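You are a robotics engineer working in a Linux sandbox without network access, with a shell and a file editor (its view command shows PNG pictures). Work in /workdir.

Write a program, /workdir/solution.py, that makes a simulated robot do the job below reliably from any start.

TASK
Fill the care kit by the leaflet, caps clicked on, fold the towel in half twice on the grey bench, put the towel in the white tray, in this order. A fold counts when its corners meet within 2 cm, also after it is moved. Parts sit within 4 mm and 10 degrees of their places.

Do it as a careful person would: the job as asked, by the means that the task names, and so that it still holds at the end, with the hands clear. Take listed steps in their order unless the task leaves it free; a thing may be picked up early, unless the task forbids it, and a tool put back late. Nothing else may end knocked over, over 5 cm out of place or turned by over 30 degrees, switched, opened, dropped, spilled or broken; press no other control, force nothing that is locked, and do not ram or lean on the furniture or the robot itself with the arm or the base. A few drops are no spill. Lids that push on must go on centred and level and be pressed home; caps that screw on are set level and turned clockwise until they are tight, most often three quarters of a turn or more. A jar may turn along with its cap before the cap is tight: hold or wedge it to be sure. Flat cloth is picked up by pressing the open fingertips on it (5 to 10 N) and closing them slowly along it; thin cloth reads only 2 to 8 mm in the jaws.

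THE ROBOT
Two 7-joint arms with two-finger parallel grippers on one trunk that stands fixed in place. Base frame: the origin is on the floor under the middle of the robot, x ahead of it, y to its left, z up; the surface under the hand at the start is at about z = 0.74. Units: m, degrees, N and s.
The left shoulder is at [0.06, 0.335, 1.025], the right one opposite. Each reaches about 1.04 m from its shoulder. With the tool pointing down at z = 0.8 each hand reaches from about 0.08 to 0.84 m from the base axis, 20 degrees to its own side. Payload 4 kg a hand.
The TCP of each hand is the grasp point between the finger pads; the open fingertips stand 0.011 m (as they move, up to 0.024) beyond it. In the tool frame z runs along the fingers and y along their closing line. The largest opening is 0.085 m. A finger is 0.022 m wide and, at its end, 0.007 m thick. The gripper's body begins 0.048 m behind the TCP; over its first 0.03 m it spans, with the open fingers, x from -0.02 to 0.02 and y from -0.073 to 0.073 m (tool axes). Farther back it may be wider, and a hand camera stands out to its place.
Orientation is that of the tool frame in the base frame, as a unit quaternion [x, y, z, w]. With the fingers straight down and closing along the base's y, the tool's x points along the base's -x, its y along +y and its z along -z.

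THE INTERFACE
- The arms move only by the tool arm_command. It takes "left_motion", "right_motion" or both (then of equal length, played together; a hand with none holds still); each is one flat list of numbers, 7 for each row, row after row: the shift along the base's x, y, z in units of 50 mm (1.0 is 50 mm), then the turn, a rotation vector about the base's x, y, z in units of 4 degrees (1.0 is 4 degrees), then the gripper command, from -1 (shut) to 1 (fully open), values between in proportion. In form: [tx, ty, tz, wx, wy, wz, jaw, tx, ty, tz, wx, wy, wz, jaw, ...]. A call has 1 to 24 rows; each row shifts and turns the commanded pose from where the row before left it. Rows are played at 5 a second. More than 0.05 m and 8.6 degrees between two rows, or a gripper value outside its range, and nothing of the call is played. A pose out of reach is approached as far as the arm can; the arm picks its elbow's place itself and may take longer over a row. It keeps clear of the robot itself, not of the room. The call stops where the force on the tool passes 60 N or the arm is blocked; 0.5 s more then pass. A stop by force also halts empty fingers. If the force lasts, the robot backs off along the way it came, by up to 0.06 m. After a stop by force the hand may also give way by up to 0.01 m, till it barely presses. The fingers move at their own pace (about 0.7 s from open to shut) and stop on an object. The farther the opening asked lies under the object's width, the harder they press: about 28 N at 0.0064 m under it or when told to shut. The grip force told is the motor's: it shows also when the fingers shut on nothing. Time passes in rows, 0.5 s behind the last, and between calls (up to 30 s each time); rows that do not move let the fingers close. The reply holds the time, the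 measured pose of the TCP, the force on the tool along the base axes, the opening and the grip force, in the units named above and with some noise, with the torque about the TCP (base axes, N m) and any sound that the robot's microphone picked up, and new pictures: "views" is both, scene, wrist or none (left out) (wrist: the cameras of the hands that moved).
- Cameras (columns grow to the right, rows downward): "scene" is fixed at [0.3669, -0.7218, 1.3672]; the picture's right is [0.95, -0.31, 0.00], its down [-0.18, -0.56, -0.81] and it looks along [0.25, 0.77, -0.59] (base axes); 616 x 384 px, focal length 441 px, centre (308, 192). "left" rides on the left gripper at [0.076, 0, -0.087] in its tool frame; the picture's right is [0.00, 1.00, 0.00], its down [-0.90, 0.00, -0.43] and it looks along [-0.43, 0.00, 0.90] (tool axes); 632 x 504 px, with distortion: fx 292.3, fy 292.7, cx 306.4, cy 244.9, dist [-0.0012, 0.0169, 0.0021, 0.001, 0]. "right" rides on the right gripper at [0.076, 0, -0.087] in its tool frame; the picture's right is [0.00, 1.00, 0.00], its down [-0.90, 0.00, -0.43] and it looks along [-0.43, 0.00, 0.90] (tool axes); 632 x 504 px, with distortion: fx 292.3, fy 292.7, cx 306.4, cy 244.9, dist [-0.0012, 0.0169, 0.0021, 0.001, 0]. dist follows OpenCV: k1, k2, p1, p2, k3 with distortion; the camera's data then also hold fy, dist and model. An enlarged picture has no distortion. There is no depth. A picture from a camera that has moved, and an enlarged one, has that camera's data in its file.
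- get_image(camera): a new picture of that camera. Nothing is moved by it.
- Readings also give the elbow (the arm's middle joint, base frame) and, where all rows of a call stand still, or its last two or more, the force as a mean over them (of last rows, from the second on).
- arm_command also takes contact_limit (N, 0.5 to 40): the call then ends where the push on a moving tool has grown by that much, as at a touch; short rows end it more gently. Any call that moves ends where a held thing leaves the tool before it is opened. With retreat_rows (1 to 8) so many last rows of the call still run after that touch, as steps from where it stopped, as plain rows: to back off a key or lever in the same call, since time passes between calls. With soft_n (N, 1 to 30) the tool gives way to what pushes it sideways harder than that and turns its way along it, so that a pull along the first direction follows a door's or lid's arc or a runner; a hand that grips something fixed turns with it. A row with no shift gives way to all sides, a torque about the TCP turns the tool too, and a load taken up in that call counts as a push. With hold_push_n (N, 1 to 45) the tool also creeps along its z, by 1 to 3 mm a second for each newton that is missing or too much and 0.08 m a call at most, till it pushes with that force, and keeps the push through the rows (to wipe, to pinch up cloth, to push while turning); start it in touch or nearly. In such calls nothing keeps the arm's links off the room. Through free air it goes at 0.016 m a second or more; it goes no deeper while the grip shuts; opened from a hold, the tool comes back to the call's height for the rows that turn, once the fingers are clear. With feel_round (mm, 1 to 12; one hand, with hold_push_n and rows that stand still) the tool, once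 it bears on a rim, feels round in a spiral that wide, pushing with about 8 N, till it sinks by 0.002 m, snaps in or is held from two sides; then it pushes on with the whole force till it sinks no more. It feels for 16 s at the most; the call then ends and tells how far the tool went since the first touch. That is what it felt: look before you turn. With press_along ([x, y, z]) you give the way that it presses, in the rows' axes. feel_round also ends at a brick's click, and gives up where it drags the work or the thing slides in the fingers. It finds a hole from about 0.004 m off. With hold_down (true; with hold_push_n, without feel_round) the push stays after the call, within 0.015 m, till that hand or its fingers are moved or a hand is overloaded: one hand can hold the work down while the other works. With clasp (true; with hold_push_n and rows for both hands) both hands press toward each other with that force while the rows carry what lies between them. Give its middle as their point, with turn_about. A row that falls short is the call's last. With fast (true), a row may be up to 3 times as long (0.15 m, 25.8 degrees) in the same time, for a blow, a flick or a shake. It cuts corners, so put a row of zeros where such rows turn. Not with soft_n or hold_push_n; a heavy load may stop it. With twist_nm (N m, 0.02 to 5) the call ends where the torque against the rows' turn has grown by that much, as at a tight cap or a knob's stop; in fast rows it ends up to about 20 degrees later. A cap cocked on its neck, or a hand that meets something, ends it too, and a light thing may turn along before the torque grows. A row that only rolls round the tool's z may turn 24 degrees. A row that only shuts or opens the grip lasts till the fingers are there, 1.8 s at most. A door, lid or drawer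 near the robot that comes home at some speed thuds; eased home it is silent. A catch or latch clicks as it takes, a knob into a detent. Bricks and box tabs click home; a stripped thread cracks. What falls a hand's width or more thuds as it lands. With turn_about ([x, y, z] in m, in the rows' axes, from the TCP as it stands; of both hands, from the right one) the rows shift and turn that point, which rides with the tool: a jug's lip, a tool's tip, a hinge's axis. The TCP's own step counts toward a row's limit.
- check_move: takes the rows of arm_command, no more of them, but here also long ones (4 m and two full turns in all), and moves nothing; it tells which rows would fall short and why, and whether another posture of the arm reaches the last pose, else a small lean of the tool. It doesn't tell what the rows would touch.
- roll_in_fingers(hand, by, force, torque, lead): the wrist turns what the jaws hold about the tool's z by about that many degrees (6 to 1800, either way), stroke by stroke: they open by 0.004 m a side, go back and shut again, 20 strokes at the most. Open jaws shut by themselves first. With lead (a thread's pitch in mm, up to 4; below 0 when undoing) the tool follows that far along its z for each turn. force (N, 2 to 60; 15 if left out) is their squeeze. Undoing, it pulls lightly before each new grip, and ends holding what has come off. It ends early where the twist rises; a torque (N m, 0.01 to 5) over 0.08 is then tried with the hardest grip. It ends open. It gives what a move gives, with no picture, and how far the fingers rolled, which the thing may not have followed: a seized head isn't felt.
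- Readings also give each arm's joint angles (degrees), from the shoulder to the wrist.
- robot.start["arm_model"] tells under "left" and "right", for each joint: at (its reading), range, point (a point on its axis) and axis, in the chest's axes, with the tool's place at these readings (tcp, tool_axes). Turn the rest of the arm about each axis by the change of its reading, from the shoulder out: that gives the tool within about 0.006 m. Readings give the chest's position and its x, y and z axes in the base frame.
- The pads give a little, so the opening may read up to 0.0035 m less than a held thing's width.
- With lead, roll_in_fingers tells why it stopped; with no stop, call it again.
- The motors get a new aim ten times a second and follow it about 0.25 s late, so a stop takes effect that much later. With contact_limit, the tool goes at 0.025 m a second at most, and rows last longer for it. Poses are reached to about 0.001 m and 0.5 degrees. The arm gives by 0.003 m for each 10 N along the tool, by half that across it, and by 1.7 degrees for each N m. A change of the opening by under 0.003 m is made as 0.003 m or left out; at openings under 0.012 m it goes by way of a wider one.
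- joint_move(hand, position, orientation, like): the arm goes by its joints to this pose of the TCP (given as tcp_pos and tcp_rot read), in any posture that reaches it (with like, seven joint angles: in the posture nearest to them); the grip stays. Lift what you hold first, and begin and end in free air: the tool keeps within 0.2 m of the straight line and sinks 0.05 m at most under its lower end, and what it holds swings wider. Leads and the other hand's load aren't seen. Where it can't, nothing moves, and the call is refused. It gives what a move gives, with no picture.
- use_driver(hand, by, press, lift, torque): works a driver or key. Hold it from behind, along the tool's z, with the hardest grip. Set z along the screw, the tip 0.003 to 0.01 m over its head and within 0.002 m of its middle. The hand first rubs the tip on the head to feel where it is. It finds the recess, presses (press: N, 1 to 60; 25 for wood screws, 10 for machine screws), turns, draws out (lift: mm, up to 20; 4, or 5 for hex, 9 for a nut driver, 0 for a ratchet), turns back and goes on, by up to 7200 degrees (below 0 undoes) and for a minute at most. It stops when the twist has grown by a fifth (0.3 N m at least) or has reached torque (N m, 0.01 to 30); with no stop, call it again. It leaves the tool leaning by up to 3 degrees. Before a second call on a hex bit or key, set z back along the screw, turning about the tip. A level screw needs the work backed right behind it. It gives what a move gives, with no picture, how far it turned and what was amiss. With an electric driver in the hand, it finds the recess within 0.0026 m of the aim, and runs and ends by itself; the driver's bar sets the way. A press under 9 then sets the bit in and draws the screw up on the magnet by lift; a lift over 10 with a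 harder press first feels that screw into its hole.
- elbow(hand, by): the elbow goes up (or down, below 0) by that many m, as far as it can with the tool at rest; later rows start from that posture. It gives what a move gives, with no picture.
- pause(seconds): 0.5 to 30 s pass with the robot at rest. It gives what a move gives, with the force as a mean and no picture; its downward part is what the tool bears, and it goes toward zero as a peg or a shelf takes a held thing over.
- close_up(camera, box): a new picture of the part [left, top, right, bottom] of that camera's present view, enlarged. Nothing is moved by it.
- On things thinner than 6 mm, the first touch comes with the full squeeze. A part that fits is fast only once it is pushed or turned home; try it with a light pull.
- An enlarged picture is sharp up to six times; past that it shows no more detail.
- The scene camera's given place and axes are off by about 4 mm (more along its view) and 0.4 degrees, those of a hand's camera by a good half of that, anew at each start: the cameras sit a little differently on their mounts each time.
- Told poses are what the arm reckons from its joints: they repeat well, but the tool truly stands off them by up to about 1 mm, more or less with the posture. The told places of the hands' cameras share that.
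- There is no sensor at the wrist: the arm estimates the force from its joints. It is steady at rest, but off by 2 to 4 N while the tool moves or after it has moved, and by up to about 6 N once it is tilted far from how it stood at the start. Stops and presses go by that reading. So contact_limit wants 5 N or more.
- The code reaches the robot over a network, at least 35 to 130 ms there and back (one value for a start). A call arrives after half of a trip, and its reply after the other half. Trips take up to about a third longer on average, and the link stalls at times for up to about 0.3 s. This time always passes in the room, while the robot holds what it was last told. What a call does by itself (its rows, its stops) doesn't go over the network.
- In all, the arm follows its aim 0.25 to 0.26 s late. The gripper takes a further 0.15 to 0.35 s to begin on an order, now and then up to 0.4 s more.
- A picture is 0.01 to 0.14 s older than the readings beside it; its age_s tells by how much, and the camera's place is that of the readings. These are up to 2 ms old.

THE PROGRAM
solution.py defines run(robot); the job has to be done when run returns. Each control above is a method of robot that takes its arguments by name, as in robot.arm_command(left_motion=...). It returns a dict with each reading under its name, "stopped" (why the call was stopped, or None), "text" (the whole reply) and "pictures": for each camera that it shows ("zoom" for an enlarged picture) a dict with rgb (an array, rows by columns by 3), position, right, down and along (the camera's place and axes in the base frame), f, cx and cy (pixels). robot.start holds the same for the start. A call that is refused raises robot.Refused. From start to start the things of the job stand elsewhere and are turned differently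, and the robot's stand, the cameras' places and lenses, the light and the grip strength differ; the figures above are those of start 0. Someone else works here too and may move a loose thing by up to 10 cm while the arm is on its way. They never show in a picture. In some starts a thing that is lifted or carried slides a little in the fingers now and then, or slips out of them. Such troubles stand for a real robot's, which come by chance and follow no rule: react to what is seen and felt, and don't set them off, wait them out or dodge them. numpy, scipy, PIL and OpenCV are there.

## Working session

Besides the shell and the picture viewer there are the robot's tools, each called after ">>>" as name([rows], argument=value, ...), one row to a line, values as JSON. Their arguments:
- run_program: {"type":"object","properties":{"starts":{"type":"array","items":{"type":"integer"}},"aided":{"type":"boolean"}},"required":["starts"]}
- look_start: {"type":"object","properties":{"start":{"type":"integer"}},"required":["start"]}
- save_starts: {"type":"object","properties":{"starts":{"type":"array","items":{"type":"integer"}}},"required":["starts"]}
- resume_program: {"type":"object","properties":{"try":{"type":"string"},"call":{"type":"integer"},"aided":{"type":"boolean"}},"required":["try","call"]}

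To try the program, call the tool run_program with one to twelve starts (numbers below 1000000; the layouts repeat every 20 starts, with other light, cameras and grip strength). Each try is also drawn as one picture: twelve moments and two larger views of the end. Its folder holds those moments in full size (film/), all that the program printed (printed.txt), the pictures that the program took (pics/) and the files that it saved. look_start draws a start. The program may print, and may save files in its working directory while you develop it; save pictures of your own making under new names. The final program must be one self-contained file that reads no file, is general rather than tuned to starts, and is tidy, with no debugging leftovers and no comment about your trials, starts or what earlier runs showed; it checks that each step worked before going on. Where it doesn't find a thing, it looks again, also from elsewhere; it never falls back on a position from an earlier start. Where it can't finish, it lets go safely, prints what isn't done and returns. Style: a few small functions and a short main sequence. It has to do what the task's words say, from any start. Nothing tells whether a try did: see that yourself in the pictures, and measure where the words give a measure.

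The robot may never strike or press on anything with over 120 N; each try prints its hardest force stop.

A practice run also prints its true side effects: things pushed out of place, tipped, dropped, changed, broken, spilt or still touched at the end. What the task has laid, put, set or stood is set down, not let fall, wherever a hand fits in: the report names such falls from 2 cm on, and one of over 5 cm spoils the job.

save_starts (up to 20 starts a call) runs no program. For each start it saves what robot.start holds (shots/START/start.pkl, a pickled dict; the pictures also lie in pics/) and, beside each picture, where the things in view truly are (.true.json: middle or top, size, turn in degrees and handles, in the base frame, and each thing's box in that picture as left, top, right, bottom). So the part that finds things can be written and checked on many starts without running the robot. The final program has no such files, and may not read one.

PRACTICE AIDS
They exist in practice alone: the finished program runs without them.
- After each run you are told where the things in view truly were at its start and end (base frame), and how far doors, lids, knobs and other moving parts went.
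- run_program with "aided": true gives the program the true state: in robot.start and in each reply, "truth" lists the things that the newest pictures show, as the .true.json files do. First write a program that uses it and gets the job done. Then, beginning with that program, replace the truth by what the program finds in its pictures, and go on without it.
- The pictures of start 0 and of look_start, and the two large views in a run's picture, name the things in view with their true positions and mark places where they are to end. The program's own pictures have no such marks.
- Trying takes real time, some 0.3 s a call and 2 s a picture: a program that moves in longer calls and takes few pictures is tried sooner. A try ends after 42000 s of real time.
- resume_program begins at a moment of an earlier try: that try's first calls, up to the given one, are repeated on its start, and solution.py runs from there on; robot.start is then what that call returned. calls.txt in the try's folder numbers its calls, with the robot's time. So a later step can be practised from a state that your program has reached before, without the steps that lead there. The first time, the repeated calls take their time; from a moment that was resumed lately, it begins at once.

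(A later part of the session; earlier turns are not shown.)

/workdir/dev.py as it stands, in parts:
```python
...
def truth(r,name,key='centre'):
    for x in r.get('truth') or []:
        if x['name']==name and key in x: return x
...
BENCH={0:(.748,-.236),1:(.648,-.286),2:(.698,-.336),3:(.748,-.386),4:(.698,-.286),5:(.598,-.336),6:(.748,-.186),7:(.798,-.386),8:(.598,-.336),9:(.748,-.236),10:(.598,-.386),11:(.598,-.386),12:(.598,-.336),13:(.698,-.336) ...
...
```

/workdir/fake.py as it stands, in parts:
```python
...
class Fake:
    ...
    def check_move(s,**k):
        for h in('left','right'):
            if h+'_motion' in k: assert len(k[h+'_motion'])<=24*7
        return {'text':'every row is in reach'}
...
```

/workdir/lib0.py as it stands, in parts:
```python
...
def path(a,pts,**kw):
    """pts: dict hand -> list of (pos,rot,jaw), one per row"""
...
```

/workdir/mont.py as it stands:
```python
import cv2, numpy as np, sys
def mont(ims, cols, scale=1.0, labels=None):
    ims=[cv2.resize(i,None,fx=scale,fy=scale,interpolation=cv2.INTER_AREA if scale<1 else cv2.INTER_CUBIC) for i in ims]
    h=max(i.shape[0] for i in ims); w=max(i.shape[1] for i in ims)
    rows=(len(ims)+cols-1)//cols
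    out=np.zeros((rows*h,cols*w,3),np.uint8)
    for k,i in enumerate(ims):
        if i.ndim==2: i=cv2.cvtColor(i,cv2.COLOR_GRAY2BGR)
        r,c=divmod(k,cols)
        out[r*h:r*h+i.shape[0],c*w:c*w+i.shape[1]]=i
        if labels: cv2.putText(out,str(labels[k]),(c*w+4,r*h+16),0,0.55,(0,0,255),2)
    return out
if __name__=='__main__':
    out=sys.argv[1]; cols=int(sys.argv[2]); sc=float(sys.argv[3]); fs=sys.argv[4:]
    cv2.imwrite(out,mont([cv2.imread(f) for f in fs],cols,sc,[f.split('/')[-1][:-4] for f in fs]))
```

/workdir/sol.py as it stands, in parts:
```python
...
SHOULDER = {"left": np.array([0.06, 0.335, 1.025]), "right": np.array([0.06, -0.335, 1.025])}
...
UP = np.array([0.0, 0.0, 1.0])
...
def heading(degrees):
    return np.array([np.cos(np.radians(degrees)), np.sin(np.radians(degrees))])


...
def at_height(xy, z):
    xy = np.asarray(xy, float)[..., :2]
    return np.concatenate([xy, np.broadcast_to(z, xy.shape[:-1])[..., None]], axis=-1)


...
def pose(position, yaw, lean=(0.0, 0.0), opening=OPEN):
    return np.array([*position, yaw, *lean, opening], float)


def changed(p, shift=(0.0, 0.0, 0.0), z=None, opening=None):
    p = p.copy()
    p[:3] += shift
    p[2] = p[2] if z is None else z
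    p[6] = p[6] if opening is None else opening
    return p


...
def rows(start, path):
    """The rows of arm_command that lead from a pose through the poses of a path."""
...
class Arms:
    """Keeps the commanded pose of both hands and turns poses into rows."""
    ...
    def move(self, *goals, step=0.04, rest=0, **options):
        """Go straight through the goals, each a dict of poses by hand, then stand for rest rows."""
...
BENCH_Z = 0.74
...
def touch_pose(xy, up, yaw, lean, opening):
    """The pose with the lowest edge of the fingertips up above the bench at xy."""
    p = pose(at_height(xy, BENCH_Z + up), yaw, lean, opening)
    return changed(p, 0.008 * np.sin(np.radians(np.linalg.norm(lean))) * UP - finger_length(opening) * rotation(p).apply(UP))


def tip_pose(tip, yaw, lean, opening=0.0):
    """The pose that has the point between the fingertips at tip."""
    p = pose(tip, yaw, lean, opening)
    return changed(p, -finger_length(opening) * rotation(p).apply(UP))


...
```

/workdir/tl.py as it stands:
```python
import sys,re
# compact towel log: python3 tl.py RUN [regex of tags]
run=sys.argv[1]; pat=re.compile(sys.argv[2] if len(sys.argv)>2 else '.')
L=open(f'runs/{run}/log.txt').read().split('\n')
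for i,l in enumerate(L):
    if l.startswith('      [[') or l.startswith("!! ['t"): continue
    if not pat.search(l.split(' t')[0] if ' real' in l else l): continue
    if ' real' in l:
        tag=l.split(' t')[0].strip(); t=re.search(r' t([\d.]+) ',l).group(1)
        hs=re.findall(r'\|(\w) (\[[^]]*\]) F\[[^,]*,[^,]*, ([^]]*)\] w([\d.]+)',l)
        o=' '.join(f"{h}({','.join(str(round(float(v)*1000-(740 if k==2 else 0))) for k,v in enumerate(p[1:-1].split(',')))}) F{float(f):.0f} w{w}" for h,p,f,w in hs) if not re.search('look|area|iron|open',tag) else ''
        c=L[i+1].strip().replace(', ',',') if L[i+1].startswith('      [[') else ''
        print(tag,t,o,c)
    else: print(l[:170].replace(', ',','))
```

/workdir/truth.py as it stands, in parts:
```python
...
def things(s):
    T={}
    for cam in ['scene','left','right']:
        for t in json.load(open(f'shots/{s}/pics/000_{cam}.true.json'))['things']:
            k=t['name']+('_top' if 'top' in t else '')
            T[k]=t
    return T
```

```bash
cd /workdir && cat exp_fold2.py; for d in runs/028_start* runs/029_start*; do echo "== $d"; python3 tl.py $(basename $d) | cut -c1-200 | tail -30; done
```

```text
import sys; sys.path.insert(0,'/workdir')
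import sol, dev, os
from sol import *
dev.install(sol)
def pop():
    if 'runs/' not in os.getcwd(): return sys.argv[2]
    q=open('/workdir/queue.txt').read().split(); open('/workdir/queue.txt','w').write('\n'.join(q[1:])); return q[0]
def C(tw): return np.array(dev.truth(tw.arms.reply,'towel')['own_corners'])[:,:2]
def tp(h,xy,up,yaw,lean=(0,0),op=0.):
    p=within_reach(h,touch_pose(xy,up,yaw,np.array(lean,float),op)); return touch_pose(xy,up,yaw,p[4:6],op)
def jaws(tw,specs,a,b,n=7):
    arms=tw.arms; paths={}
    for h,(inw,sh) in specs.items():
        p=arms.pose[h]; op=a+(b-a)*np.clip(np.arange(-1,n+2)/n,0,1); side=rotation(p).apply([1,0,0])
        paths[h]=[changed(p,at_height(np.array(inw)*sh*(a-last)/2,finger_length(last)-finger_length(a))+0.0006*(k%2)*side,opening=now) for k,(last,now) in enumerate(zip(op,op[1:]))]
    arms.play(paths)
def grab(tw,S,Y,L,inw,bite,F,sh,th):
    arms=tw.arms
    P={h:tp(h,S[h],th-0.001-0.0003*F,Y[h],L[h],bite) for h in S}
    arms.move({h:within_reach(h,changed(p,0.16*UP-0.03*at_height(unit(L[h]),0.)*(np.linalg.norm(L[h])>5))) for h,p in P.items()},{h:changed(p,0.05*UP) for h,p in P.items()},step=0.05,rest=2)
    free={h:arms.force(h)[2] for h in P}
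    arms.move({h:changed(p,0.015*UP) for h,p in P.items()},P,step=0.02,rest=2); tw.note('down')
    arms.move({h:changed(p,np.clip((arms.force(h)[2]-free[h]-F)*0.0003,-0.003,0.006)*UP) for h,p in P.items()})
    jaws(tw,{h:(inw,sh) for h in S},bite,0.); tw.note('shut')
def fold(tw,tips,on,edge,bottom,Y,lean,depth,bite,up,wide,land):
    arms=tw.arms; ax=unit(tips['left']-tips['right']); ax=across(on)*np.sign(across(on)@ax); d={h:unit(on+SIDE[h]*ax) for h in HANDS}
    L={h:-lean*d[h] for h in HANDS}; S={h:tips[h]-depth*d[h] for h in HANDS}
    grab(tw,S,Y,L,on,bite,7,0,0.)
    span=np.linalg.norm(S['left']-S['right'])
    def at(c,z,s): return {h:tp(h,c+SIDE[h]*ax*s/2,z,Y[h],L[h]) for h in HANDS}
    tw.glide({h:changed(p,0.05*UP) for h,p in arms.pose.items()},at(edge+on*0.03,0.32,span-0.006),speed=0.04); tw.note('lifted')
    arms.move(at(edge+on*0.03,0.32,span+0.08),step=0.005,contact_limit=5)
    ends=[p[:3]+finger_length(0.0)*rotation(p).apply(UP) for p in arms.pose.values()]; span=np.linalg.norm(ends[0]-ends[1])-0.004; dev.log('span',round(span,3))
    tw.glide(at(edge+on*0.03,0.30,span),at(edge-on*0.15,0.15,span),speed=0.02); tw.note('half')
    for back,z in((0.05,0.05),(0.0,up)):
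        c=C(tw); E={h:bottom(c,h)-land*d[h]-back*on for h in HANDS}; m=(E['left']+E['right'])/2; v=E['left']-E['right']; v*=min(1,span/np.linalg.norm(v))
        tw.glide({h:tp(h,m+SIDE[h]*v/2,z,Y[h],L[h]) for h in HANDS},speed=0.015); tw.note('back')
    for h in HANDS: arms.picture(h)
    jaws(tw,{h:(on,0) for h in HANDS},0.,wide,5)
    arms.move({h:changed(arms.pose[h],0.04*UP) for h in HANDS},step=0.02); tw.note('off')
    for h in HANDS: arms.picture(h)
    arms.move({h:within_reach(h,changed(arms.pose[h],0.12*UP+0.04*at_height(d[h],0.))) for h in HANDS},step=0.04)
def run(robot):
  try:
    arms=Arms(robot); dev.watch(robot,arms); tw=Towel(arms,[0.39,0.11]); v=pop(); dev.log(v); tw.note('start')
    depth,bite,up,wide,land=[float(a)/1000 for a in v.split(',')]; X=np.array([1.,0]); Y=np.array([0,1.]); c=C(tw)
    far=np.argsort(c[:,0])[2:]; near=np.argsort(c[:,0])[:2]; far=far[np.argsort(-c[far,1])]; near=near[np.argsort(-c[near,1])]
    top=dict(zip(HANDS,far)); bot=dict(zip(HANDS,near)); y=c[:,1].mean()
    fold(tw,{h:c[top[h]] for h in HANDS},X,np.array([0.53,y]),lambda c,h:c[bot[h]],{'left':225,'right':135},0,depth,bite,up,wide,land)
    pts,area=tw.look([0.46,y]); tw.note('fold1'); c=C(tw)
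    M=pts[np.argmax(pts@[-1,-1])]; P=(c[top['right']]+c[bot['right']])/2; dev.log('M',M.round(3))
    def bottom(c,h):
        Q=(c[top['left']]+c[bot['left']])/2
        return Q if h=='right' else tw.seen_corner('left',Q-[0.145,0],unit([1,1]))
    fold(tw,{'left':M,'right':P},-Y,np.array([0.47,y-0.13]),bottom,{'left':45,'right':135},14,depth+0.004,bite+0.008,up+0.006,wide,land+0.004)
    pts,area=tw.look([0.46,y-0.05]); tw.note('fold2')
  except robot.Refused as e: dev.log('REFUSED',e)
== runs/028_start8
18,60,8,50,18
start 66.6 l(330,116,352) F2 w85.3 r(400,-265,279) F2 w85.3 [[520,246,1],[238,264,2],[243,-34,3],[525,-14,1]] 0.93 0.76
down 72.1 l(507,233,19) F9 w62.1 r(513,0,20) F6 w61.3 [[521,250,1],[238,264,2],[243,-34,3],[526,-13,1]] 0.94 0.758
shut 81.4 l(508,233,25) F10 w1.9 r(513,-1,25) F8 w2.7 [[538,249,13],[255,262,2],[253,-39,1],[523,-10,5]] 0.85 0.77
lifted 84.5 l(559,230,343) F-1 w1.9 r(560,1,344) F-2 w2.7 [[590,246,332],[535,260,87],[563,1,53],[570,-8,323]] 0.16 1.087
span 0.238
half 90.6 l(380,236,174) F-0 w1.9 r(382,-5,174) F1 w2.7 [[411,251,162],[445,248,8],[512,13,13],[391,-15,154]] 0.41 0.918
back 94.4 l(383,236,74) F0 w1.9 r(450,24,74) F2 w2.7 [[414,252,62],[443,250,8],[512,13,13],[460,15,53]] 0.45 0.818
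back 96.6 l(432,238,32) F0 w1.9 r(500,24,32) F1 w2.7 [[462,254,20],[454,249,9],[533,9,13],[510,15,12]] 0.46 0.787
off 101.6 l(431,239,70) F-1 w50.5 r(500,24,70) F1 w50.8 [[466,251,2],[454,249,8],[533,9,13],[518,22,3]] 0.46 0.786
fold1 106.6 l(399,117,352) F-0 w85.3 r(461,-267,281) F0 w85.3 [[466,251,2],[454,249,8],[533,9,13],[518,22,3]] 0.46 0.786
M [ 0.393 -0.032]
!! fell short {'left': [0.406,-0.019,0.805,45.0,9.899,9.899,0.068],'right': [0.513,0.028,0.805,135.0,-9.899,9.899,0.068]}
down 115.2 l(406,-20,19) F6 w68.3 r(513,29,19) F6 w69.1 [[465,252,3],[454,249,8],[533,9,13],[518,21,3]] 0.47 0.785
!! stopped in row 2 (left hand): the held thing left the tool; the commanded pose is now the measured one {'left': [0.406,-0.019,0.762,45.0,9.899,9.899,0.0],'right
shut 117.9 l(406,-21,22) F4 w54.3 r(514,29,22) F3 w58.3 [[465,253,2],[453,250,8],[535,12,14],[521,24,3]] 0.46 0.786
!! fell short {'left': [0.413,-0.049,1.085,45.0,9.899,9.899,0.0],'right': [0.527,-0.049,1.085,135.0,-9.899,9.899,0.0]}
lifted 123.9 l(408,-30,166) F2 w0.0 r(520,-3,182) F-0 w0.0 [[465,253,3],[453,250,8],[536,11,13],[521,23,3]] 0.47 0.786
!! fell short {'left': [0.37,-0.049,1.085,45.0,9.899,9.899,0.0],'right': [0.57,-0.049,1.085,135.0,-9.899,9.899,0.0]}
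span 0.116
!! fell short {'left': [0.408,0.131,0.915,45.0,9.899,9.899,0.0],'right': [0.532,0.131,0.915,135.0,-9.899,9.899,0.0]}
half 126.6 l(403,-33,194) F-1 w0.0 r(528,-12,213) F-0 w0.0 [[465,253,3],[453,250,8],[536,11,13],[521,23,3]] 0.47 0.786
   corner left []
back 134.4 l(328,312,76) F-0 w0.0 r(445,310,76) F-0 w0.0 [[465,253,3],[453,250,8],[536,11,13],[521,23,3]] 0.47 0.786
   corner left []
back 137.0 l(327,262,40) F1 w0.0 r(447,262,41) F2 w0.0 [[465,253,3],[453,250,8],[536,11,13],[521,23,3]] 0.47 0.786
off 143.4 l(327,262,77) F1 w50.0 r(447,262,77) F-0 w50.0 [[465,253,3],[453,250,8],[536,11,13],[521,23,3]] 0.47 0.786
fold2 150.0 l(400,65,354) F-0 w83.2 r(459,-315,279) F2 w85.3 [[465,253,3],[453,250,8],[536,11,13],[521,23,3]] 0.47 0.786
== runs/029_start1
start 89.3 l(443,106,351) F-1 w83.6 r(442,-251,278) F-0 w83.1 [[599,319,4],[308,304,1],[325,16,16],[590,34,2]] 0.96 0.756
pat 97.9 l(320,294,25) F19 w0.0 r(337,30,26) F8 w0.0 [[599,319,4],[304,304,1],[322,11,1],[590,34,2]] 0.97 0.756
off 98.9 l(321,293,62) F-1 w0.0 r(336,28,61) F-2 w0.0 [[599,319,4],[305,304,1],[321,10,10],[590,34,2]] 0.97 0.756
pat 101.8 l(344,294,25) F12 w0.0 r(360,29,26) F8 w0.0 [[599,319,4],[305,305,1],[322,9,11],[590,34,2]] 0.97 0.756
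off 102.8 l(343,293,62) F-1 w0.0 r(360,28,61) F-1 w0.0 [[599,319,4],[305,304,1],[320,10,10],[590,34,2]] 0.98 0.756
pat 105.7 l(334,266,25) F15 w0.0 r(350,57,25) F8 w0.0 [[599,319,4],[304,305,1],[321,14,16],[590,34,2]] 0.98 0.756
off 106.7 l(334,265,62) F-0 w0.0 r(350,56,62) F-2 w0.0 [[599,319,4],[304,305,1],[319,10,11],[590,34,2]] 0.98 0.756
down 114.5 l(586,308,19) F6 w60.4 r(578,48,20) F5 w60.4 [[599,319,4],[304,305,1],[319,10,11],[598,36,3]] 0.98 0.753
shut 119.3 l(586,309,24) F7 w2.7 r(578,48,26) F6 w10.0 [[589,312,2],[314,298,1],[338,0,9],[575,45,24]] 0.87 0.765
lifted 122.3 l(499,308,365) F-1 w2.7 r(499,47,365) F-1 w10.0 [[502,310,343],[479,328,112],[517,36,88],[496,44,363]] 0.18 1.103
```

```bash
cd /workdir
cat exp_reach2.py; cat runs/039_*/log.txt | cut -c1-250 | head -60; cat fake.py | head -60
```

```text
import sys; sys.path.insert(0,'/workdir')
from exp_reach import *
def run(robot):
    arms=Arms(robot); arms.move({'left':pose([0.42,0.55,1.05],180),'right':pose([0.36,-0.1,0.98],180)},step=0.05)
    def chk(tag,**k):
        tx=robot.check_move(**k)['text'].replace('\n',' '); open('full.txt','a').write(f'{tag} {tx[:400]}\n')
        return 'ok' if 'short' not in tx or 'no row' in tx.lower() else 'X'
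    for xf in(0.202,0.252,0.302,0.402):
      for y in(-0.05,0.03,0.08,0.13,0.18,0.23):
        o=[]
        for lean in((0,45),(-10,45),(-20,42),(0,35),(-10,35)):
            g=tip_pose(np.array([xf-0.027,y-0.02,0.72]),180,lean,0.06); m=changed(g,0.12*UP)
            o.append(chk((xf,y,lean),right_motion=rows(arms.pose['right'],m)+rows(m,g,3))+f'{stretch("right",g):.2f}')
        dev.log(xf,y,o)
    arms.move({'left':pose([0.36,0.25,1.06],270),'right':pose([0.36,-0.05,1.06],90)},step=0.05)
    for xf,yl in((0.202,0.256),(0.202,0.306),(0.252,0.456),(0.252,0.306)):
        hold=Hold(HANDS,np.array([0.4,yl-0.19]),90,0.27,np.array([0.4,yl-0.19]),90)
        A=hold.poses(np.array([xf-0.045,yl-0.19]),90,0.30); B=hold.poses(np.array([xf-0.045,yl-0.19]),90,0.19)
        dev.log(xf,yl,chk((xf,yl),**{h+'_motion':rows(arms.pose[h],A[h])+rows(A[h],B[h],3) for h in HANDS}),{h:B[h].round(2).tolist() for h in HANDS})
    hold=Hold(HANDS,np.array([0.4,0.066]),90,0.27,np.array([0.4,0.066]),90)
    arms.move(hold.poses(np.array([0.157,0.066]),90,0.30),hold.poses(np.array([0.157,0.066]),90,0.19),views='scene')
    arms.move({'left':pose([0.42,0.55,1.05],180),'right':pose([0.36,-0.1,0.98],180)},step=0.05)
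    g=tip_pose(np.array([0.175,0.15,0.72]),180,(-10,45),0.06); arms.go('right',changed(g,0.12*UP),g,views='scene'); dev.log(arms.reply['text'][:900])
0.202 -0.05 ['X0.14', 'X0.19', 'X0.24', 'X0.14', 'X0.19']
0.202 0.03 ['X0.18', 'X0.22', 'X0.27', 'X0.20', 'X0.23']
0.202 0.08 ['X0.21', 'X0.25', 'X0.29', 'X0.24', 'X0.27']
0.202 0.13 ['X0.25', 'X0.28', 'X0.33', 'X0.28', 'X0.31']
0.202 0.18 ['X0.30', 'X0.32', 'X0.36', 'X0.33', 'X0.35']
0.202 0.23 ['X0.34', 'X0.36', 'X0.40', 'X0.38', 'X0.40']
0.252 -0.05 ['X0.18', 'X0.23', 'ok0.28', 'X0.19', 'X0.24']
0.252 0.03 ['X0.21', 'ok0.26', 'ok0.31', 'X0.23', 'ok0.27']
0.252 0.08 ['X0.24', 'ok0.28', 'ok0.33', 'ok0.27', 'ok0.30']
0.252 0.13 ['ok0.28', 'ok0.31', 'ok0.36', 'ok0.31', 'ok0.34']
0.252 0.18 ['ok0.32', 'ok0.35', 'ok0.39', 'ok0.35', 'ok0.38']
0.252 0.23 ['ok0.36', 'ok0.39', 'ok0.43', 'ok0.39', 'ok0.42']
0.302 -0.05 ['X0.23', 'ok0.28', 'ok0.33', 'X0.23', 'ok0.28']
0.302 0.03 ['ok0.25', 'ok0.30', 'ok0.35', 'ok0.27', 'ok0.31']
0.302 0.08 ['ok0.28', 'ok0.32', 'ok0.37', 'ok0.30', 'ok0.34']
0.302 0.13 ['ok0.31', 'ok0.35', 'ok0.40', 'ok0.34', 'ok0.37']
0.302 0.18 ['ok0.35', 'ok0.38', 'ok0.43', 'ok0.38', 'ok0.41']
0.302 0.23 ['ok0.39', 'ok0.42', 'ok0.46', 'ok0.42', 'ok0.45']
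0.402 -0.05 ['ok0.32', 'ok0.38', 'ok0.43', 'ok0.33', 'ok0.38']
0.402 0.03 ['ok0.34', 'ok0.39', 'ok0.44', 'ok0.35', 'ok0.40']
0.402 0.08 ['ok0.36', 'ok0.41', 'ok0.46', 'ok0.38', 'ok0.42']
0.402 0.13 ['ok0.39', 'ok0.43', 'ok0.48', 'ok0.41', 'ok0.45']
0.402 0.18 ['ok0.42', 'ok0.46', 'ok0.51', 'ok0.44', 'ok0.48']
0.402 0.23 ['ok0.45', 'ok0.49', 'ok0.54', 'ok0.48', 'ok0.51']
0.202 0.256 ok {'left': [0.16, 0.2, 0.95, 270.0, 0.0, 0.0, 0.0], 'right': [0.16, -0.07, 0.95, 90.0, 0.0, 0.0, 0.0]}
0.202 0.306 X {'left': [0.16, 0.25, 0.95, 270.0, 0.0, 0.0, 0.0], 'right': [0.16, -0.02, 0.95, 90.0, 0.0, 0.0, 0.0]}
0.252 0.456 ok {'left': [0.21, 0.4, 0.95, 270.0, 0.0, 0.0, 0.0], 'right': [0.21, 0.13, 0.95, 270.0, 0.0, 0.0, 0.0]}
0.252 0.306 ok {'left': [0.21, 0.25, 0.95, 270.0, 0.0, 0.0, 0.0], 'right': [0.21, -0.02, 0.95, 90.0, 0.0, 0.0, 0.0]}
!! fell short {'right': [0.178, 0.137, 0.733, 180.0, -10.0, 45.0, 0.06]}
t: 31.9
left_tcp_pos: [0.4194, 0.5472, 1.0497]
left_tcp_rot: [1.0, -0.001, -0.002, 0.001]
left_force: [-1.2, -1.3, 1.4]
left_torque: [0.21, -0.04, 0.02]
left_gripper_width: 0.0853
left_grip_force: 0.1
left_joint angles: [120.4, -17.6, 145.4, 88.2, 10.2, 77.5, 24.2]
left_elbow: [0.1369, 0.4277, 1.4271]
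right_tcp_pos: [0.1788, 0.1366, 0.7801]
right_tcp_rot: [0.919, 0.001, -0.087, -0.383]
right_force: [-1.2, 0.1, -1.2]
right_torque: [0.08, 0.17, 0.03]
right_gripper_width: 0.0605
right_grip_force: 0.0
right_joint angles: [13.1, 76.4, -66.1, 133.0, -31.8, -37.7, 0.3]
right_elbow: [0.4591, -0.247, 1.129]
right hand out of reach, approached as far as the arm can: row 11 (row 11: the arm would meet the robot's body; short by 0.009 m and 0.0 degrees)
right joints allow a turn about the tool's z of: [220.0, -310.0]
chest position: [-0.0, -0.0, 1.0248]
chest axes: [[1.0, 0.0, 0.0], [0.0, 1.0, 0.0],
"""Kinematic stand-in for smoke tests: python3 fake.py START"""
import sys,os,pickle,json,runpy,numpy as np,copy
from scipy.spatial.transform import Rotation as R
class Fake:
    class Refused(Exception): pass
    def __init__(s,n):
        s.start=pickle.load(open(f'/workdir/shots/{n}/start.pkl','rb'))
        s.start['truth']=[t for c in('scene','left','right') for t in json.load(open(f'/workdir/shots/{n}/pics/000_{c}.true.json'))['things']]
        s.r={k:v for k,v in s.start.items() if k!='arm_model'}; s.r['stopped']=None; s.n=0
    def arm_command(s,**k):
        r=dict(s.r); s.n+=1
        for h in('left','right'):
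            if h+'_motion' not in k: continue
            rows=np.array(k[h+'_motion']).reshape(-1,7); assert 1<=len(rows)<=24
            lim=3 if k.get('fast') else 1
            p=np.array(r[h+'_tcp_pos']); q=R.from_quat(r[h+'_tcp_rot'])
            for w in rows:
                assert np.linalg.norm(w[:3])<=lim*1.0001 and np.linalg.norm(w[3:6])*4<=lim*8.6 and abs(w[6])<=1,w
                p=p+w[:3]*.05; q=R.from_rotvec(w[3:6]*4,degrees=True)*q
            r[h+'_tcp_pos']=p.round(4).tolist(); r[h+'_tcp_rot']=q.as_quat().tolist(); r[h+'_gripper_width']=max((w[6]+1)/2*.085,.0016)
        r['t']+=len(rows)*.2+.5; s.r=r; return r
    def check_move(s,**k):
        for h in('left','right'):
            if h+'_motion' in k: assert len(k[h+'_motion'])<=24*7
        return {'text':'every row is in reach'}
    def joint_move(s,hand,position,orientation,like):
        s.r=dict(s.r); s.r[hand+'_tcp_pos']=position; s.r[hand+'_tcp_rot']=orientation; return s.r
    def pause(s,seconds): return s.r
    def elbow(s,**k): return s.r
    def get_image(s,camera): return {'pictures':{camera:s.start['pictures'][camera]},'truth':s.start['truth'],'text':''}
    def close_up(s,camera,box): return {'pictures':{'zoom':s.start['pictures'][camera]},'truth':s.start['truth'],'text':''}
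if __name__=='__main__':
    n=int(sys.argv[1]); os.makedirs(f'/tmp/fake_start{n}',exist_ok=True); os.chdir(f'/tmp/fake_start{n}')
    f=Fake(n); runpy.run_path('/workdir/solution.py')['run'](f); print('calls',f.n,'t',f.r['t'])
```

View /workdir/start0/pics/000_scene.png

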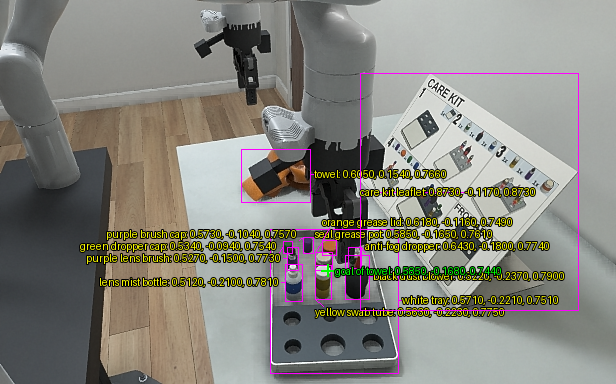

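```bash
cd /workdir && cat > exp_reach3.py <<'E'
import sys; sys.path.insert(0,'/workdir')
import sol, dev, json
from sol import *
def run(robot):
    arms=Arms(robot); H=0.15
    def chk(*goals):
        m={}
        for hand in goals[0]:
            nodes=[arms.pose[hand]]+[g[hand] for g in goals]
            m[hand+'_motion']=rows(nodes[0],[p for a,b in zip(nodes,nodes[1:]) for p in np.linspace(a,b,4)[1:]])
        tx=robot.check_move(**m)['text'].replace('\n',' '); open('full.txt','a').write(tx[:500]+'\n')
        if 'short' not in tx: return 'ok'
        import re
        k=re.findall(r'short by ([\d.]+)',tx); return 'X'+(k[0] if k else '')+('a' if 'other arm' in tx else 'b' if 'body' in tx else '?')
    for C in (np.array([0.36,-0.05]),np.array([0.44,0.15])):
        home={'left':pose([C[0]+0.05,C[1]+0.2,1.0],270),'right':pose([C[0]+0.05,C[1]-0.2,1.0],180)}
        arms.move(home,step=0.05)
        for op in (0.0,0.04):
          for lean in (0,15,30,45):
            o=[]
            for tilt,ro in ((45,0.03),(45,0.06),(58,0.03)):
              for v in (0.03,0.045,0.06,0.08,0.10):
                L=touch_pose(C+[0.05,v],0.0 if op else 0.03,270,(0,-lean),op)
                lower=np.array([0,-np.cos(np.radians(tilt)),-np.sin(np.radians(tilt))])*ro/2
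                R=tip_pose(at_height(C+[0.05,0.02],BENCH_Z+0.008)-lower,180,(0,tilt),ro)
                r=chk({'left':changed(L,0.05*UP),'right':changed(R,(0,-0.1,0.05))},{'left':L,'right':R})
                o.append(f'{v*1000:.0f}:{r}')
                if r=='ok': break
              o.append('|')
            dev.log(C,'op',op,'lean',lean,*o)
    C=np.array([0.42,0.0,0.98]); arms.move({'left':pose(C+[0,0.15,0.03],270),'right':pose(C+[0,-0.15,0.03],90)},step=0.05)
    for la,lb in((20,20),(30,30),(40,40),(50,50),(20,50),(0,60)):
        o=[]
        for d in(0.026,0.035,0.045,0.06,0.08):
            o.append(f"{d*1000:.0f}:"+chk({'left':tip_pose(C+[0,d/2,0],270,(0,-la)),'right':tip_pose(C-[0,d/2,0],90,(0,lb),0.05)}))
        dev.log('V',la,lb,*o)
    C=np.array([0.44,0.0]); L=touch_pose(C+[0.05,0.06],0.15,270,(0,-30),0.04); R=tip_pose(at_height(C+[0.05,0.0],BENCH_Z+0.17),180,(0,45),0.04)
    arms.move({'left':changed(L,(0,0.05,0)),'right':changed(R,(0,-0.1,0))},{'left':L,'right':R},views='both'); dev.log(arms.reply['text'][-700:])
E
cp exp_reach3.py solution.py && python3 fake.py 0 | tail -3
```

```text
chest position: [0.0, 0.0001, 1.0249]
chest axes: [[1.0, 0.0004, 0.0], [-0.0004, 1.0, 0.0], [0.0, 0.0, 1.0]]
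calls 5 t 16.3
```

>>> run_program(starts=[3], aided=true)

```text
start 3: the program ran to its end; ended at 27 s after 83 calls; force stops 0; side effects: none; picture: runs/043_start3/film.png
truly, at the start (base frame, m): white tray middle [0.532, -0.418, 0.751], turned -14.0 degrees; lens mist bottle middle [0.591, -0.428, 0.781], turned -14.0 degrees; black dust blower middle [0.48, -0.403, 0.79], turned -14.0 degrees; anti-fog dropper middle [0.46, -0.46, 0.774], turned -14.0 degrees; seal grease pot middle [0.518, -0.474, 0.761], turned -14.0 degrees; purple lens brush middle [0.577, -0.489, 0.773], turned -14.0 degrees; yellow swab tube middle [0.54, -0.416, 0.775], turned -14.0 degrees; blue mist cap middle [0.441, -0.513, 0.756], turned -14.0 degrees; green dropper cap middle [0.571, -0.545, 0.754], turned -14.0 degrees; orange grease lid middle [0.487, -0.524, 0.749], turned -14.0 degrees; purple brush cap middle [0.532, -0.535, 0.757], turned -14.0 degrees; towel middle [0.608, 0.062, 0.767], its own corners [[0.701, 0.018, 0.741], [0.673, 0.116, 0.741], [0.528, 0.081, 0.741], [0.565, -0.004, 0.741]], 29% lying open; white tray top [0.519, -0.471, 0.744], turned -14.0 degrees; teal t-shirt middle [0.757, -0.856, 0.772], its own corners (two of the hem, then the upper outer ends) [[0.743, -0.771, 0.742], [0.761, -0.848, 0.741], [0.659, -0.904, 0.741], [0.831, -0.799, 0.741]], the middle of its top edge [0.729, -0.946, 0.742], 21% lying open
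truly, at the end (base frame, m): white tray middle [0.532, -0.418, 0.751], turned -14.0 degrees; lens mist bottle middle [0.591, -0.428, 0.781], turned -14.0 degrees; black dust blower middle [0.48, -0.403, 0.79], turned -14.0 degrees; anti-fog dropper middle [0.46, -0.46, 0.774], turned -14.0 degrees; seal grease pot middle [0.518, -0.474, 0.761], turned -14.0 degrees; purple lens brush middle [0.577, -0.489, 0.773], turned -14.0 degrees; yellow swab tube middle [0.54, -0.416, 0.775], turned -14.0 degrees; blue mist cap middle [0.441, -0.513, 0.756], turned -14.0 degrees; green dropper cap middle [0.571, -0.545, 0.754], turned -14.0 degrees; orange grease lid middle [0.487, -0.524, 0.749], turned -14.0 degrees; purple brush cap middle [0.532, -0.535, 0.757], turned -14.0 degrees; towel middle [0.608, 0.062, 0.767], its own corners [[0.701, 0.018, 0.741], [0.673, 0.116, 0.741], [0.528, 0.081, 0.741], [0.565, -0.004, 0.741]], 29% lying open; grey bench top [0.748, -0.336, 0.74], turned 90.0 degrees; white tray top [0.519, -0.471, 0.744], turned -14.0 degrees; care kit leaflet middle [0.871, -0.231, 0.873], turned -77.0 degrees
```

```bash
cd /workdir && cat runs/043_start3/log.txt; cut -c1-330 runs/043_start3/full.txt | sed -n '1p;2p;3p;30p;60p;70p'
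```

```text
[ 0.36 -0.05] op 0.0 lean 0 30:ok | 30:ok | 30:ok |
[ 0.36 -0.05] op 0.0 lean 15 30:ok | 30:ok | 30:ok |
[ 0.36 -0.05] op 0.0 lean 30 30:ok | 30:ok | 30:ok |
[ 0.36 -0.05] op 0.0 lean 45 30:ok | 30:ok | 30:ok |
[ 0.36 -0.05] op 0.04 lean 0 30:ok | 30:ok | 30:ok |
[ 0.36 -0.05] op 0.04 lean 15 30:ok | 30:ok | 30:ok |
[ 0.36 -0.05] op 0.04 lean 30 30:ok | 30:ok | 30:ok |
[ 0.36 -0.05] op 0.04 lean 45 30:ok | 30:ok | 30:ok |
[0.44 0.15] op 0.0 lean 0 30:ok | 30:ok | 30:ok |
[0.44 0.15] op 0.0 lean 15 30:ok | 30:ok | 30:ok |
[0.44 0.15] op 0.0 lean 30 30:ok | 30:ok | 30:ok |
[0.44 0.15] op 0.0 lean 45 30:ok | 30:ok | 30:ok |
[0.44 0.15] op 0.04 lean 0 30:ok | 30:ok | 30:ok |
[0.44 0.15] op 0.04 lean 15 30:ok | 30:ok | 30:ok |
[0.44 0.15] op 0.04 lean 30 30:ok | 30:ok | 30:ok |
[0.44 0.15] op 0.04 lean 45 30:ok | 30:ok | 30:ok |
V 20 20 26:ok 35:ok 45:ok 60:ok 80:ok
V 30 30 26:ok 35:ok 45:ok 60:ok 80:ok
V 40 40 26:ok 35:ok 45:ok 60:ok 80:ok
V 50 50 26:ok 35:ok 45:ok 60:ok 80:ok
V 20 50 26:ok 35:ok 45:ok 60:ok 80:ok
V 0 60 26:ok 35:ok 45:ok 60:ok 80:ok
 -0.08, -0.13]
left_gripper_width: 0.04
left_grip_force: 0.0
left_joint angles: [37.9, 32.3, 35.5, 103.4, -57.5, 61.1, -62.3]
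left_elbow: [0.2439, 0.1949, 1.379]
right_tcp_pos: [0.49, -0.0155, 0.9251]
right_tcp_rot: [0.925, -0.001, -0.001, -0.381]
right_force: [-0.2, 0.9, -0.4]
right_torque: [-0.26, 0.01, 0.13]
right_gripper_width: 0.04
right_grip_force: 0.2
right_joint angles: [-5.2, 36.2, -26.3, 104.0, -46.8, 39.7, 21.1]
right_elbow: [0.3051, -0.3578, 1.3659]
left joints allow a turn about the tool's z of: [340.0, -120.0]
right joints allow a turn about the tool's z of: [210.0, -250.0]
chest position: [-0.0001, 0.0001, 1.0248]
chest axes: [[1.0, 0.0, 0.0], [0.0, 1.0, 0.0], [0.0, 0.0, 1.0]]
every row is in reach
every row is in reach
every row is in reach
every row is in reach
every row is in reach
every row is in reach
```

```bash
cd /workdir && ls runs/043_start3/pics && python3 mont.py viz/a.png 3 0.8 runs/043_start3/pics/001_*.png; grep -rh "short" runs/03[4-9]*/log.txt runs/04*/joints.jsonl 2>/dev/null | grep -o "row [0-9]*: [a-z' ]*" | sed 's/row [0-9]*//' | sort | uniq -c
```

```text
000_left.json
000_left.png
000_right.json
000_right.png
000_scene.json
000_scene.png
086_left.json
086_left.png
086_right.json
086_right.png
086_scene.json
086_scene.png
      3 : the arm would meet the robot's body[ WARN:0@0.007] global loadsave.cpp:275 findDecoder imread_('runs/043_start3/pics/001_*.png'): can't open/read file: check file path/integrity
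Traceback (most recent call last):
  File "/workdir/mont.py", line 15, in <module>
    cv2.imwrite(out,mont([cv2.imread(f) for f in fs],cols,sc,[f.split('/')[-1][:-4] for f in fs]))
                    ~~~~^^^^^^^^^^^^^^^^^^^^^^^^^^^^^^^^^^^^^^^^^^^^^^^^^^^^^^^^^^^^^^^^^^^^^^^^^
  File "/workdir/mont.py", line 3, in mont
    ims=[cv2.resize(i,None,fx=scale,fy=scale,interpolation=cv2.INTER_AREA if scale<1 else cv2.INTER_CUBIC) for i in ims]
         ~~~~~~~~~~^^^^^^^^^^^^^^^^^^^^^^^^^^^^^^^^^^^^^^^^^^^^^^^^^^^^^^^^^^^^^^^^^^^^^^^^^^^^^^^^^^^^^^^
cv2.error: OpenCV(4.12.0) /io/opencv/modules/imgproc/src/resize.cpp:4208: error: (-215:Assertion failed) !ssize.empty() in function 'resize'
```

View /workdir/viz/a.png

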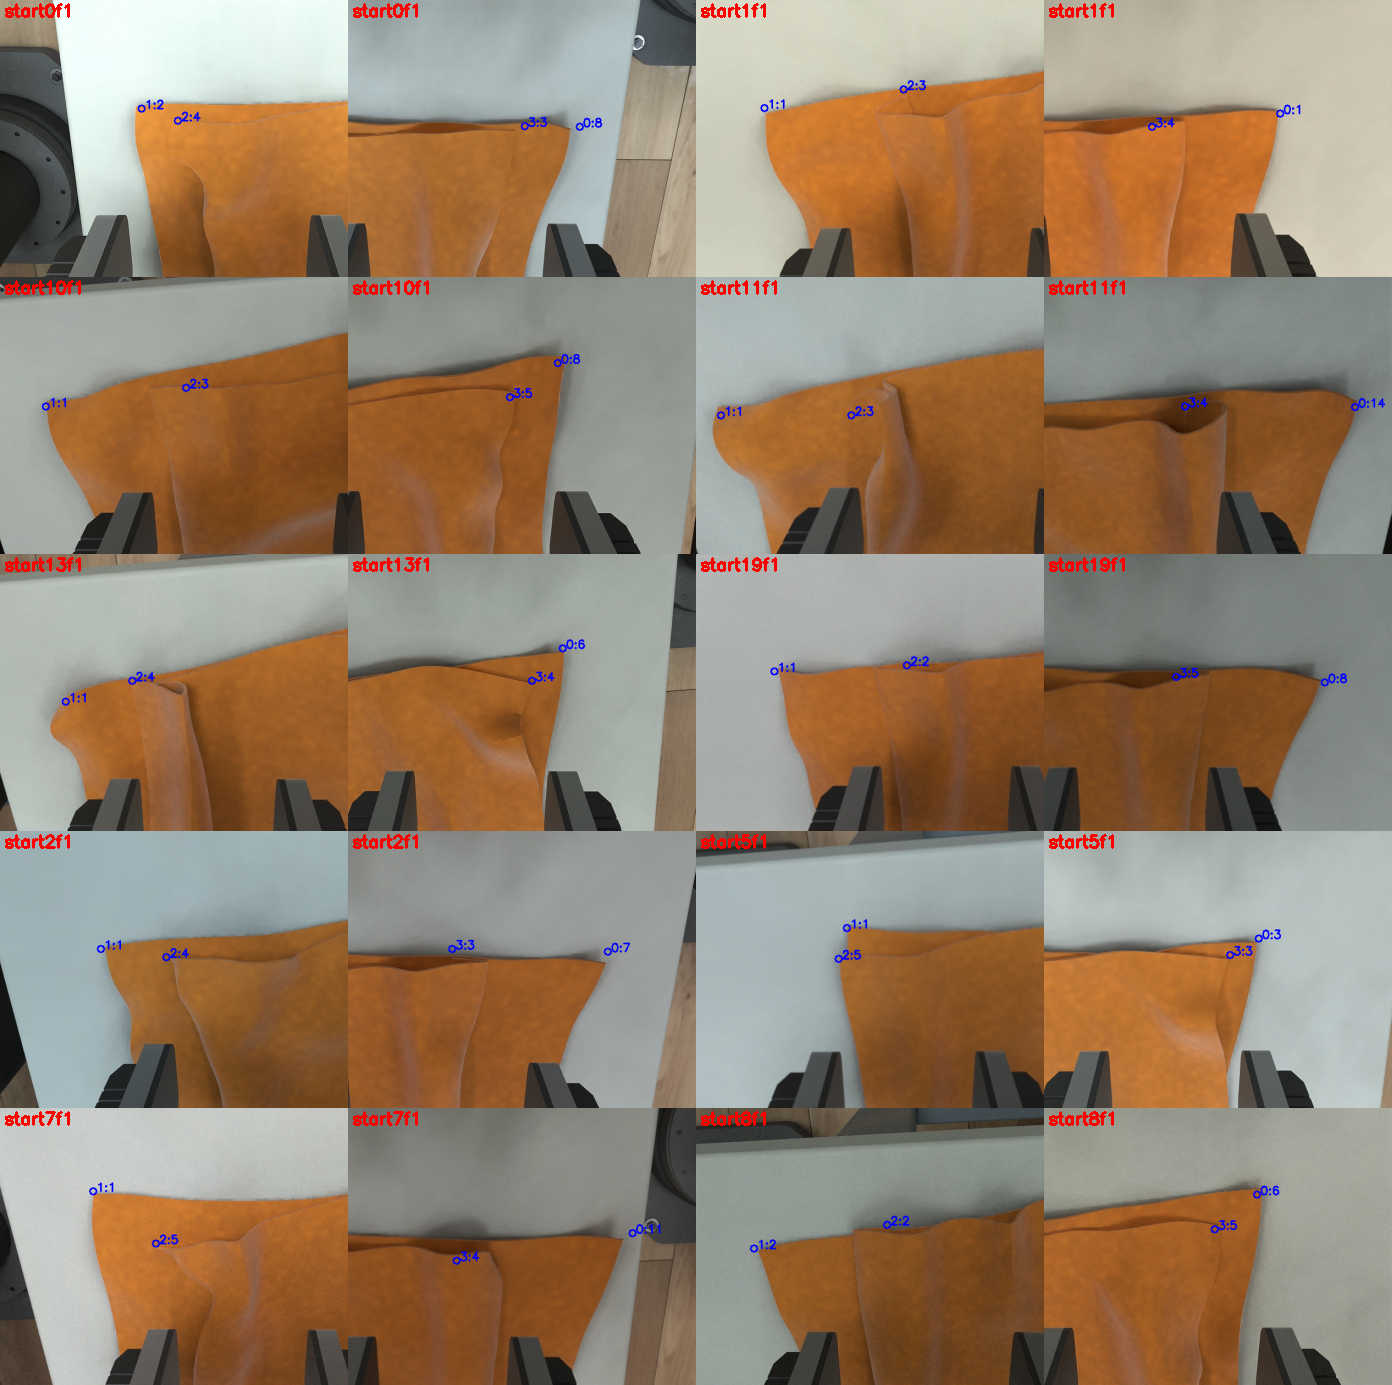

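```bash
cd /workdir && rm viz/a.png && python3 mont.py viz/a.png 3 0.7 runs/043_start3/pics/086_*.png
```

```text
(no output)
```

View /workdir/viz/a.png

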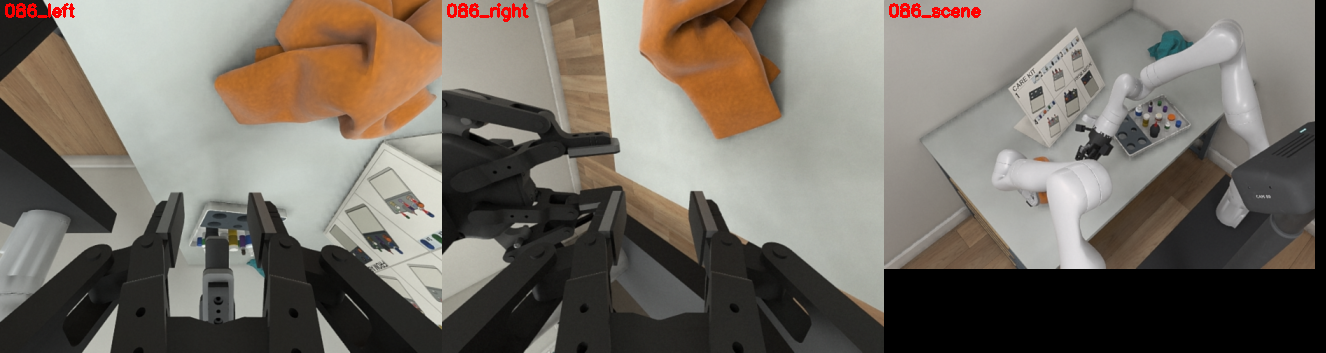

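```bash
cd /workdir && python3 - <<'E'
import json,numpy as np
for s in (5,0,2):
    print(s)
    for l in open(f'runs/042_start{s}/joints.jsonl'):
        d=json.loads(l)
        if 100<d['t']<116 and 'left' in d: print(round(d['t'],1),d['rows'],d['left']['p'],d['left']['j'],d['left']['e'])
import dev,truth
from sol import *
print('layout xf yl | tray rel to corner, yaw | holes rel (x,y)')
H=np.array([(-64,124.2),(0,123.6),(64,123.8),(-64,70.4),(0,68.3),(64,70.3)])/1000
for s in range(20):
    bx,by=dev.BENCH[s]; c=np.array([bx-.396,by+.6425]); T=[t for t in truth.things(s) if t['name']=='white tray' and 'centre' in t][0] if isinstance(truth.things(s),list) else truth.things(s)['white tray']
    p=np.array(T['centre'][:2]); a=T['yaw']; R=np.array([heading(a),heading(a+90)]).T
    h=(H@R.T+p-c)*1000; k=np.argsort(-h[:,1])[:2]; g=R@[0,-.055]+p
    print(s,(c*1000).round(),((p-c)*1000).round(),round(a),h[k].round().tolist(),'goal',(g*1000).round(),round(np.linalg.norm(g-SHOULDER['left'][:2]),2))
E
```

```text
5
102.1 24 [0.2988, 0.3266, 0.744] [98.5, -71.0, 129.0, 131.0, 32.4, 31.2, 9.3] [0.1341, 0.7199, 1.167]
104.1 7 [0.299, 0.3041, 0.7781] [99.6, -66.6, 124.4, 134.7, 29.2, 29.9, 5.7] [0.139, 0.7059, 1.1959]
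105.7 5 [0.2989, 0.3209, 0.7752] [96.9, -67.7, 124.0, 132.6, 29.4, 33.4, 7.7] [0.122, 0.7131, 1.1891]
109.9 23 [0.3036, 0.1444, 0.8613] [175.4, -56.6, 94.7, 120.5, 57.1, 84.0, -109.4] [0.4079, 0.3458, 1.2619]
110.9 4 [0.3055, 0.1457, 0.8495] [175.4, -61.3, 92.3, 121.7, 60.6, 86.8, -113.6] [0.4259, 0.3469, 1.2329]
112.5 2 [0.3056, 0.1454, 0.8495] [175.4, -61.2, 92.3, 121.7, 60.6, 86.8, -113.5] [0.426, 0.348, 1.233]
114.3 6 [0.3053, 0.1458, 0.9395] [171.2, -52.7, 82.8, 114.4, 49.7, 94.6, -106.4] [0.3889, 0.37, 1.2849]
0
103.6 24 [0.4125, 0.428, 0.7445] [-38.8, 56.9, 4.9, 100.6, -39.9, 63.9, 74.0] [0.332, 0.5549, 1.2538]
105.5 7 [0.4126, 0.4052, 0.7788] [-36.6, 51.6, 4.9, 104.3, -40.6, 64.5, 72.0] [0.3222, 0.531, 1.2851]
107.1 5 [0.4125, 0.422, 0.7766] [-38.1, 52.7, 5.4, 102.1, -39.6, 66.2, 72.3] [0.3201, 0.5411, 1.28]
112.2 22 [0.4114, 0.157, 0.778] [69.4, 56.8, 41.7, 97.0, -8.1, 58.3, -32.4] [0.1909, 0.0009, 1.252]
113.4 1 [0.4114, 0.157, 0.7782] [69.4, 56.8, 41.7, 97.0, -8.1, 58.3, -32.4] [0.1909, 0.0009, 1.252]
115.5 8 [0.4128, 0.1343, 0.8708] [72.4, 48.8, 45.6, 91.2, -4.3, 71.6, -31.9] [0.1642, 0.0271, 1.2979]
2
101.4 7 [0.3812, 0.305, 0.7787] [-38.4, 48.7, -9.9, 120.7, -44.7, 45.9, 71.7] [0.304, 0.5301, 1.303]
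103.0 5 [0.3812, 0.3219, 0.7765] [-39.8, 49.3, -8.7, 118.9, -42.8, 47.9, 71.7] [0.3009, 0.5382, 1.3]
108.2 22 [0.3867, 0.0646, 0.7772] [69.4, 58.0, 29.8, 83.9, -2.5, 70.0, -47.4] [0.1922, -0.0029, 1.2449]
109.4 1 [0.3867, 0.0646, 0.7772] [69.4, 58.0, 29.8, 83.9, -2.5, 70.0, -47.4] [0.1922, -0.0029, 1.2449]
111.5 8 [0.3877, 0.0414, 0.8701] [70.9, 51.3, 32.0, 77.1, -0.7, 83.1, -46.0] [0.174, 0.0201, 1.2848]
114.2 7 [0.3602, 0.1229, 1.0915] [72.2, 1.3, 33.9, 97.7, 5.4, 74.0, -39.5] [0.07, 0.3191, 1.445]
layout xf yl | tray rel to corner, yaw | holes rel (x,y)
0 [352. 406.] [ 219. -628.] 165 [[139.0, -679.0], [201.0, -693.0]] goal [ 585. -168.] 0.73
1 [252. 356.] [ 284. -728.] 1 [[346.0, -604.0], [282.0, -605.0]] goal [ 537. -427.] 0.9
2 [302. 306.] [ 253. -632.] 172 [[180.0, -692.0], [243.0, -699.0]] goal [ 563. -271.] 0.79
3 [352. 256.] [ 180. -674.] -14 [[148.0, -539.0], [210.0, -555.0]] goal [ 519. -471.] 0.93
4 [302. 356.] [ 169. -690.] -21 [[154.0, -551.0], [213.0, -574.0]] goal [ 451. -384.] 0.82
5 [202. 306.] [ 216. -710.] 83 [[101.0, -632.0], [154.0, -638.0]] goal [ 473. -411.] 0.85
6 [352. 456.] [ 213. -674.] -14 [[181.0, -539.0], [243.0, -555.0]] goal [ 552. -271.] 0.78
7 [402. 256.] [ 226. -682.] 75 [[123.0, -588.0], [175.0, -601.0]] goal [ 681. -439.] 0.99
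8 [202. 306.] [ 144. -734.] -10 [[103.0, -601.0], [165.0, -613.0]] goal [ 336. -482.] 0.86
9 [352. 406.] [ 181. -589.] -176 [[250.0, -655.0], [186.0, -658.0]] goal [ 529. -128.] 0.66
10 [202. 256.] [ 158. -734.] 17 [[183.0, -597.0], [122.0, -616.0]] goal [ 376. -531.] 0.92
11 [202. 256.] [ 215. -638.] 165 [[135.0, -690.0], [197.0, -704.0]] goal [ 431. -329.] 0.76
12 [202. 306.] [ 217. -658.] -99 [[297.0, -605.0], [350.0, -614.0]] goal [ 365. -342.] 0.74
13 [302. 306.] [ 201. -706.] -90 [[325.0, -642.0], [271.0, -642.0]] goal [ 448. -400.] 0.83
14 [302. 356.] [ 213. -644.] 178 [[147.0, -713.0], [211.0, -713.0]] goal [ 517. -233.] 0.73
15 [252. 306.] [ 259. -648.] -175 [[329.0, -712.0], [265.0, -716.0]] goal [ 506. -286.] 0.76
16 [352. 306.] [ 186. -592.] -148 [[278.0, -618.0], [222.0, -650.0]] goal [ 509. -239.] 0.73
17 [352. 406.] [ 198. -730.] 31 [[189.0, -590.0], [134.0, -624.0]] goal [ 578. -370.] 0.88
18 [252. 456.] [ 279. -710.] -8 [[233.0, -578.0], [296.0, -587.0]] goal [ 523. -307.] 0.79
19 [252. 356.] [ 236. -722.] -21 [[221.0, -584.0], [280.0, -607.0]] goal [ 468. -417.] 0.86
```

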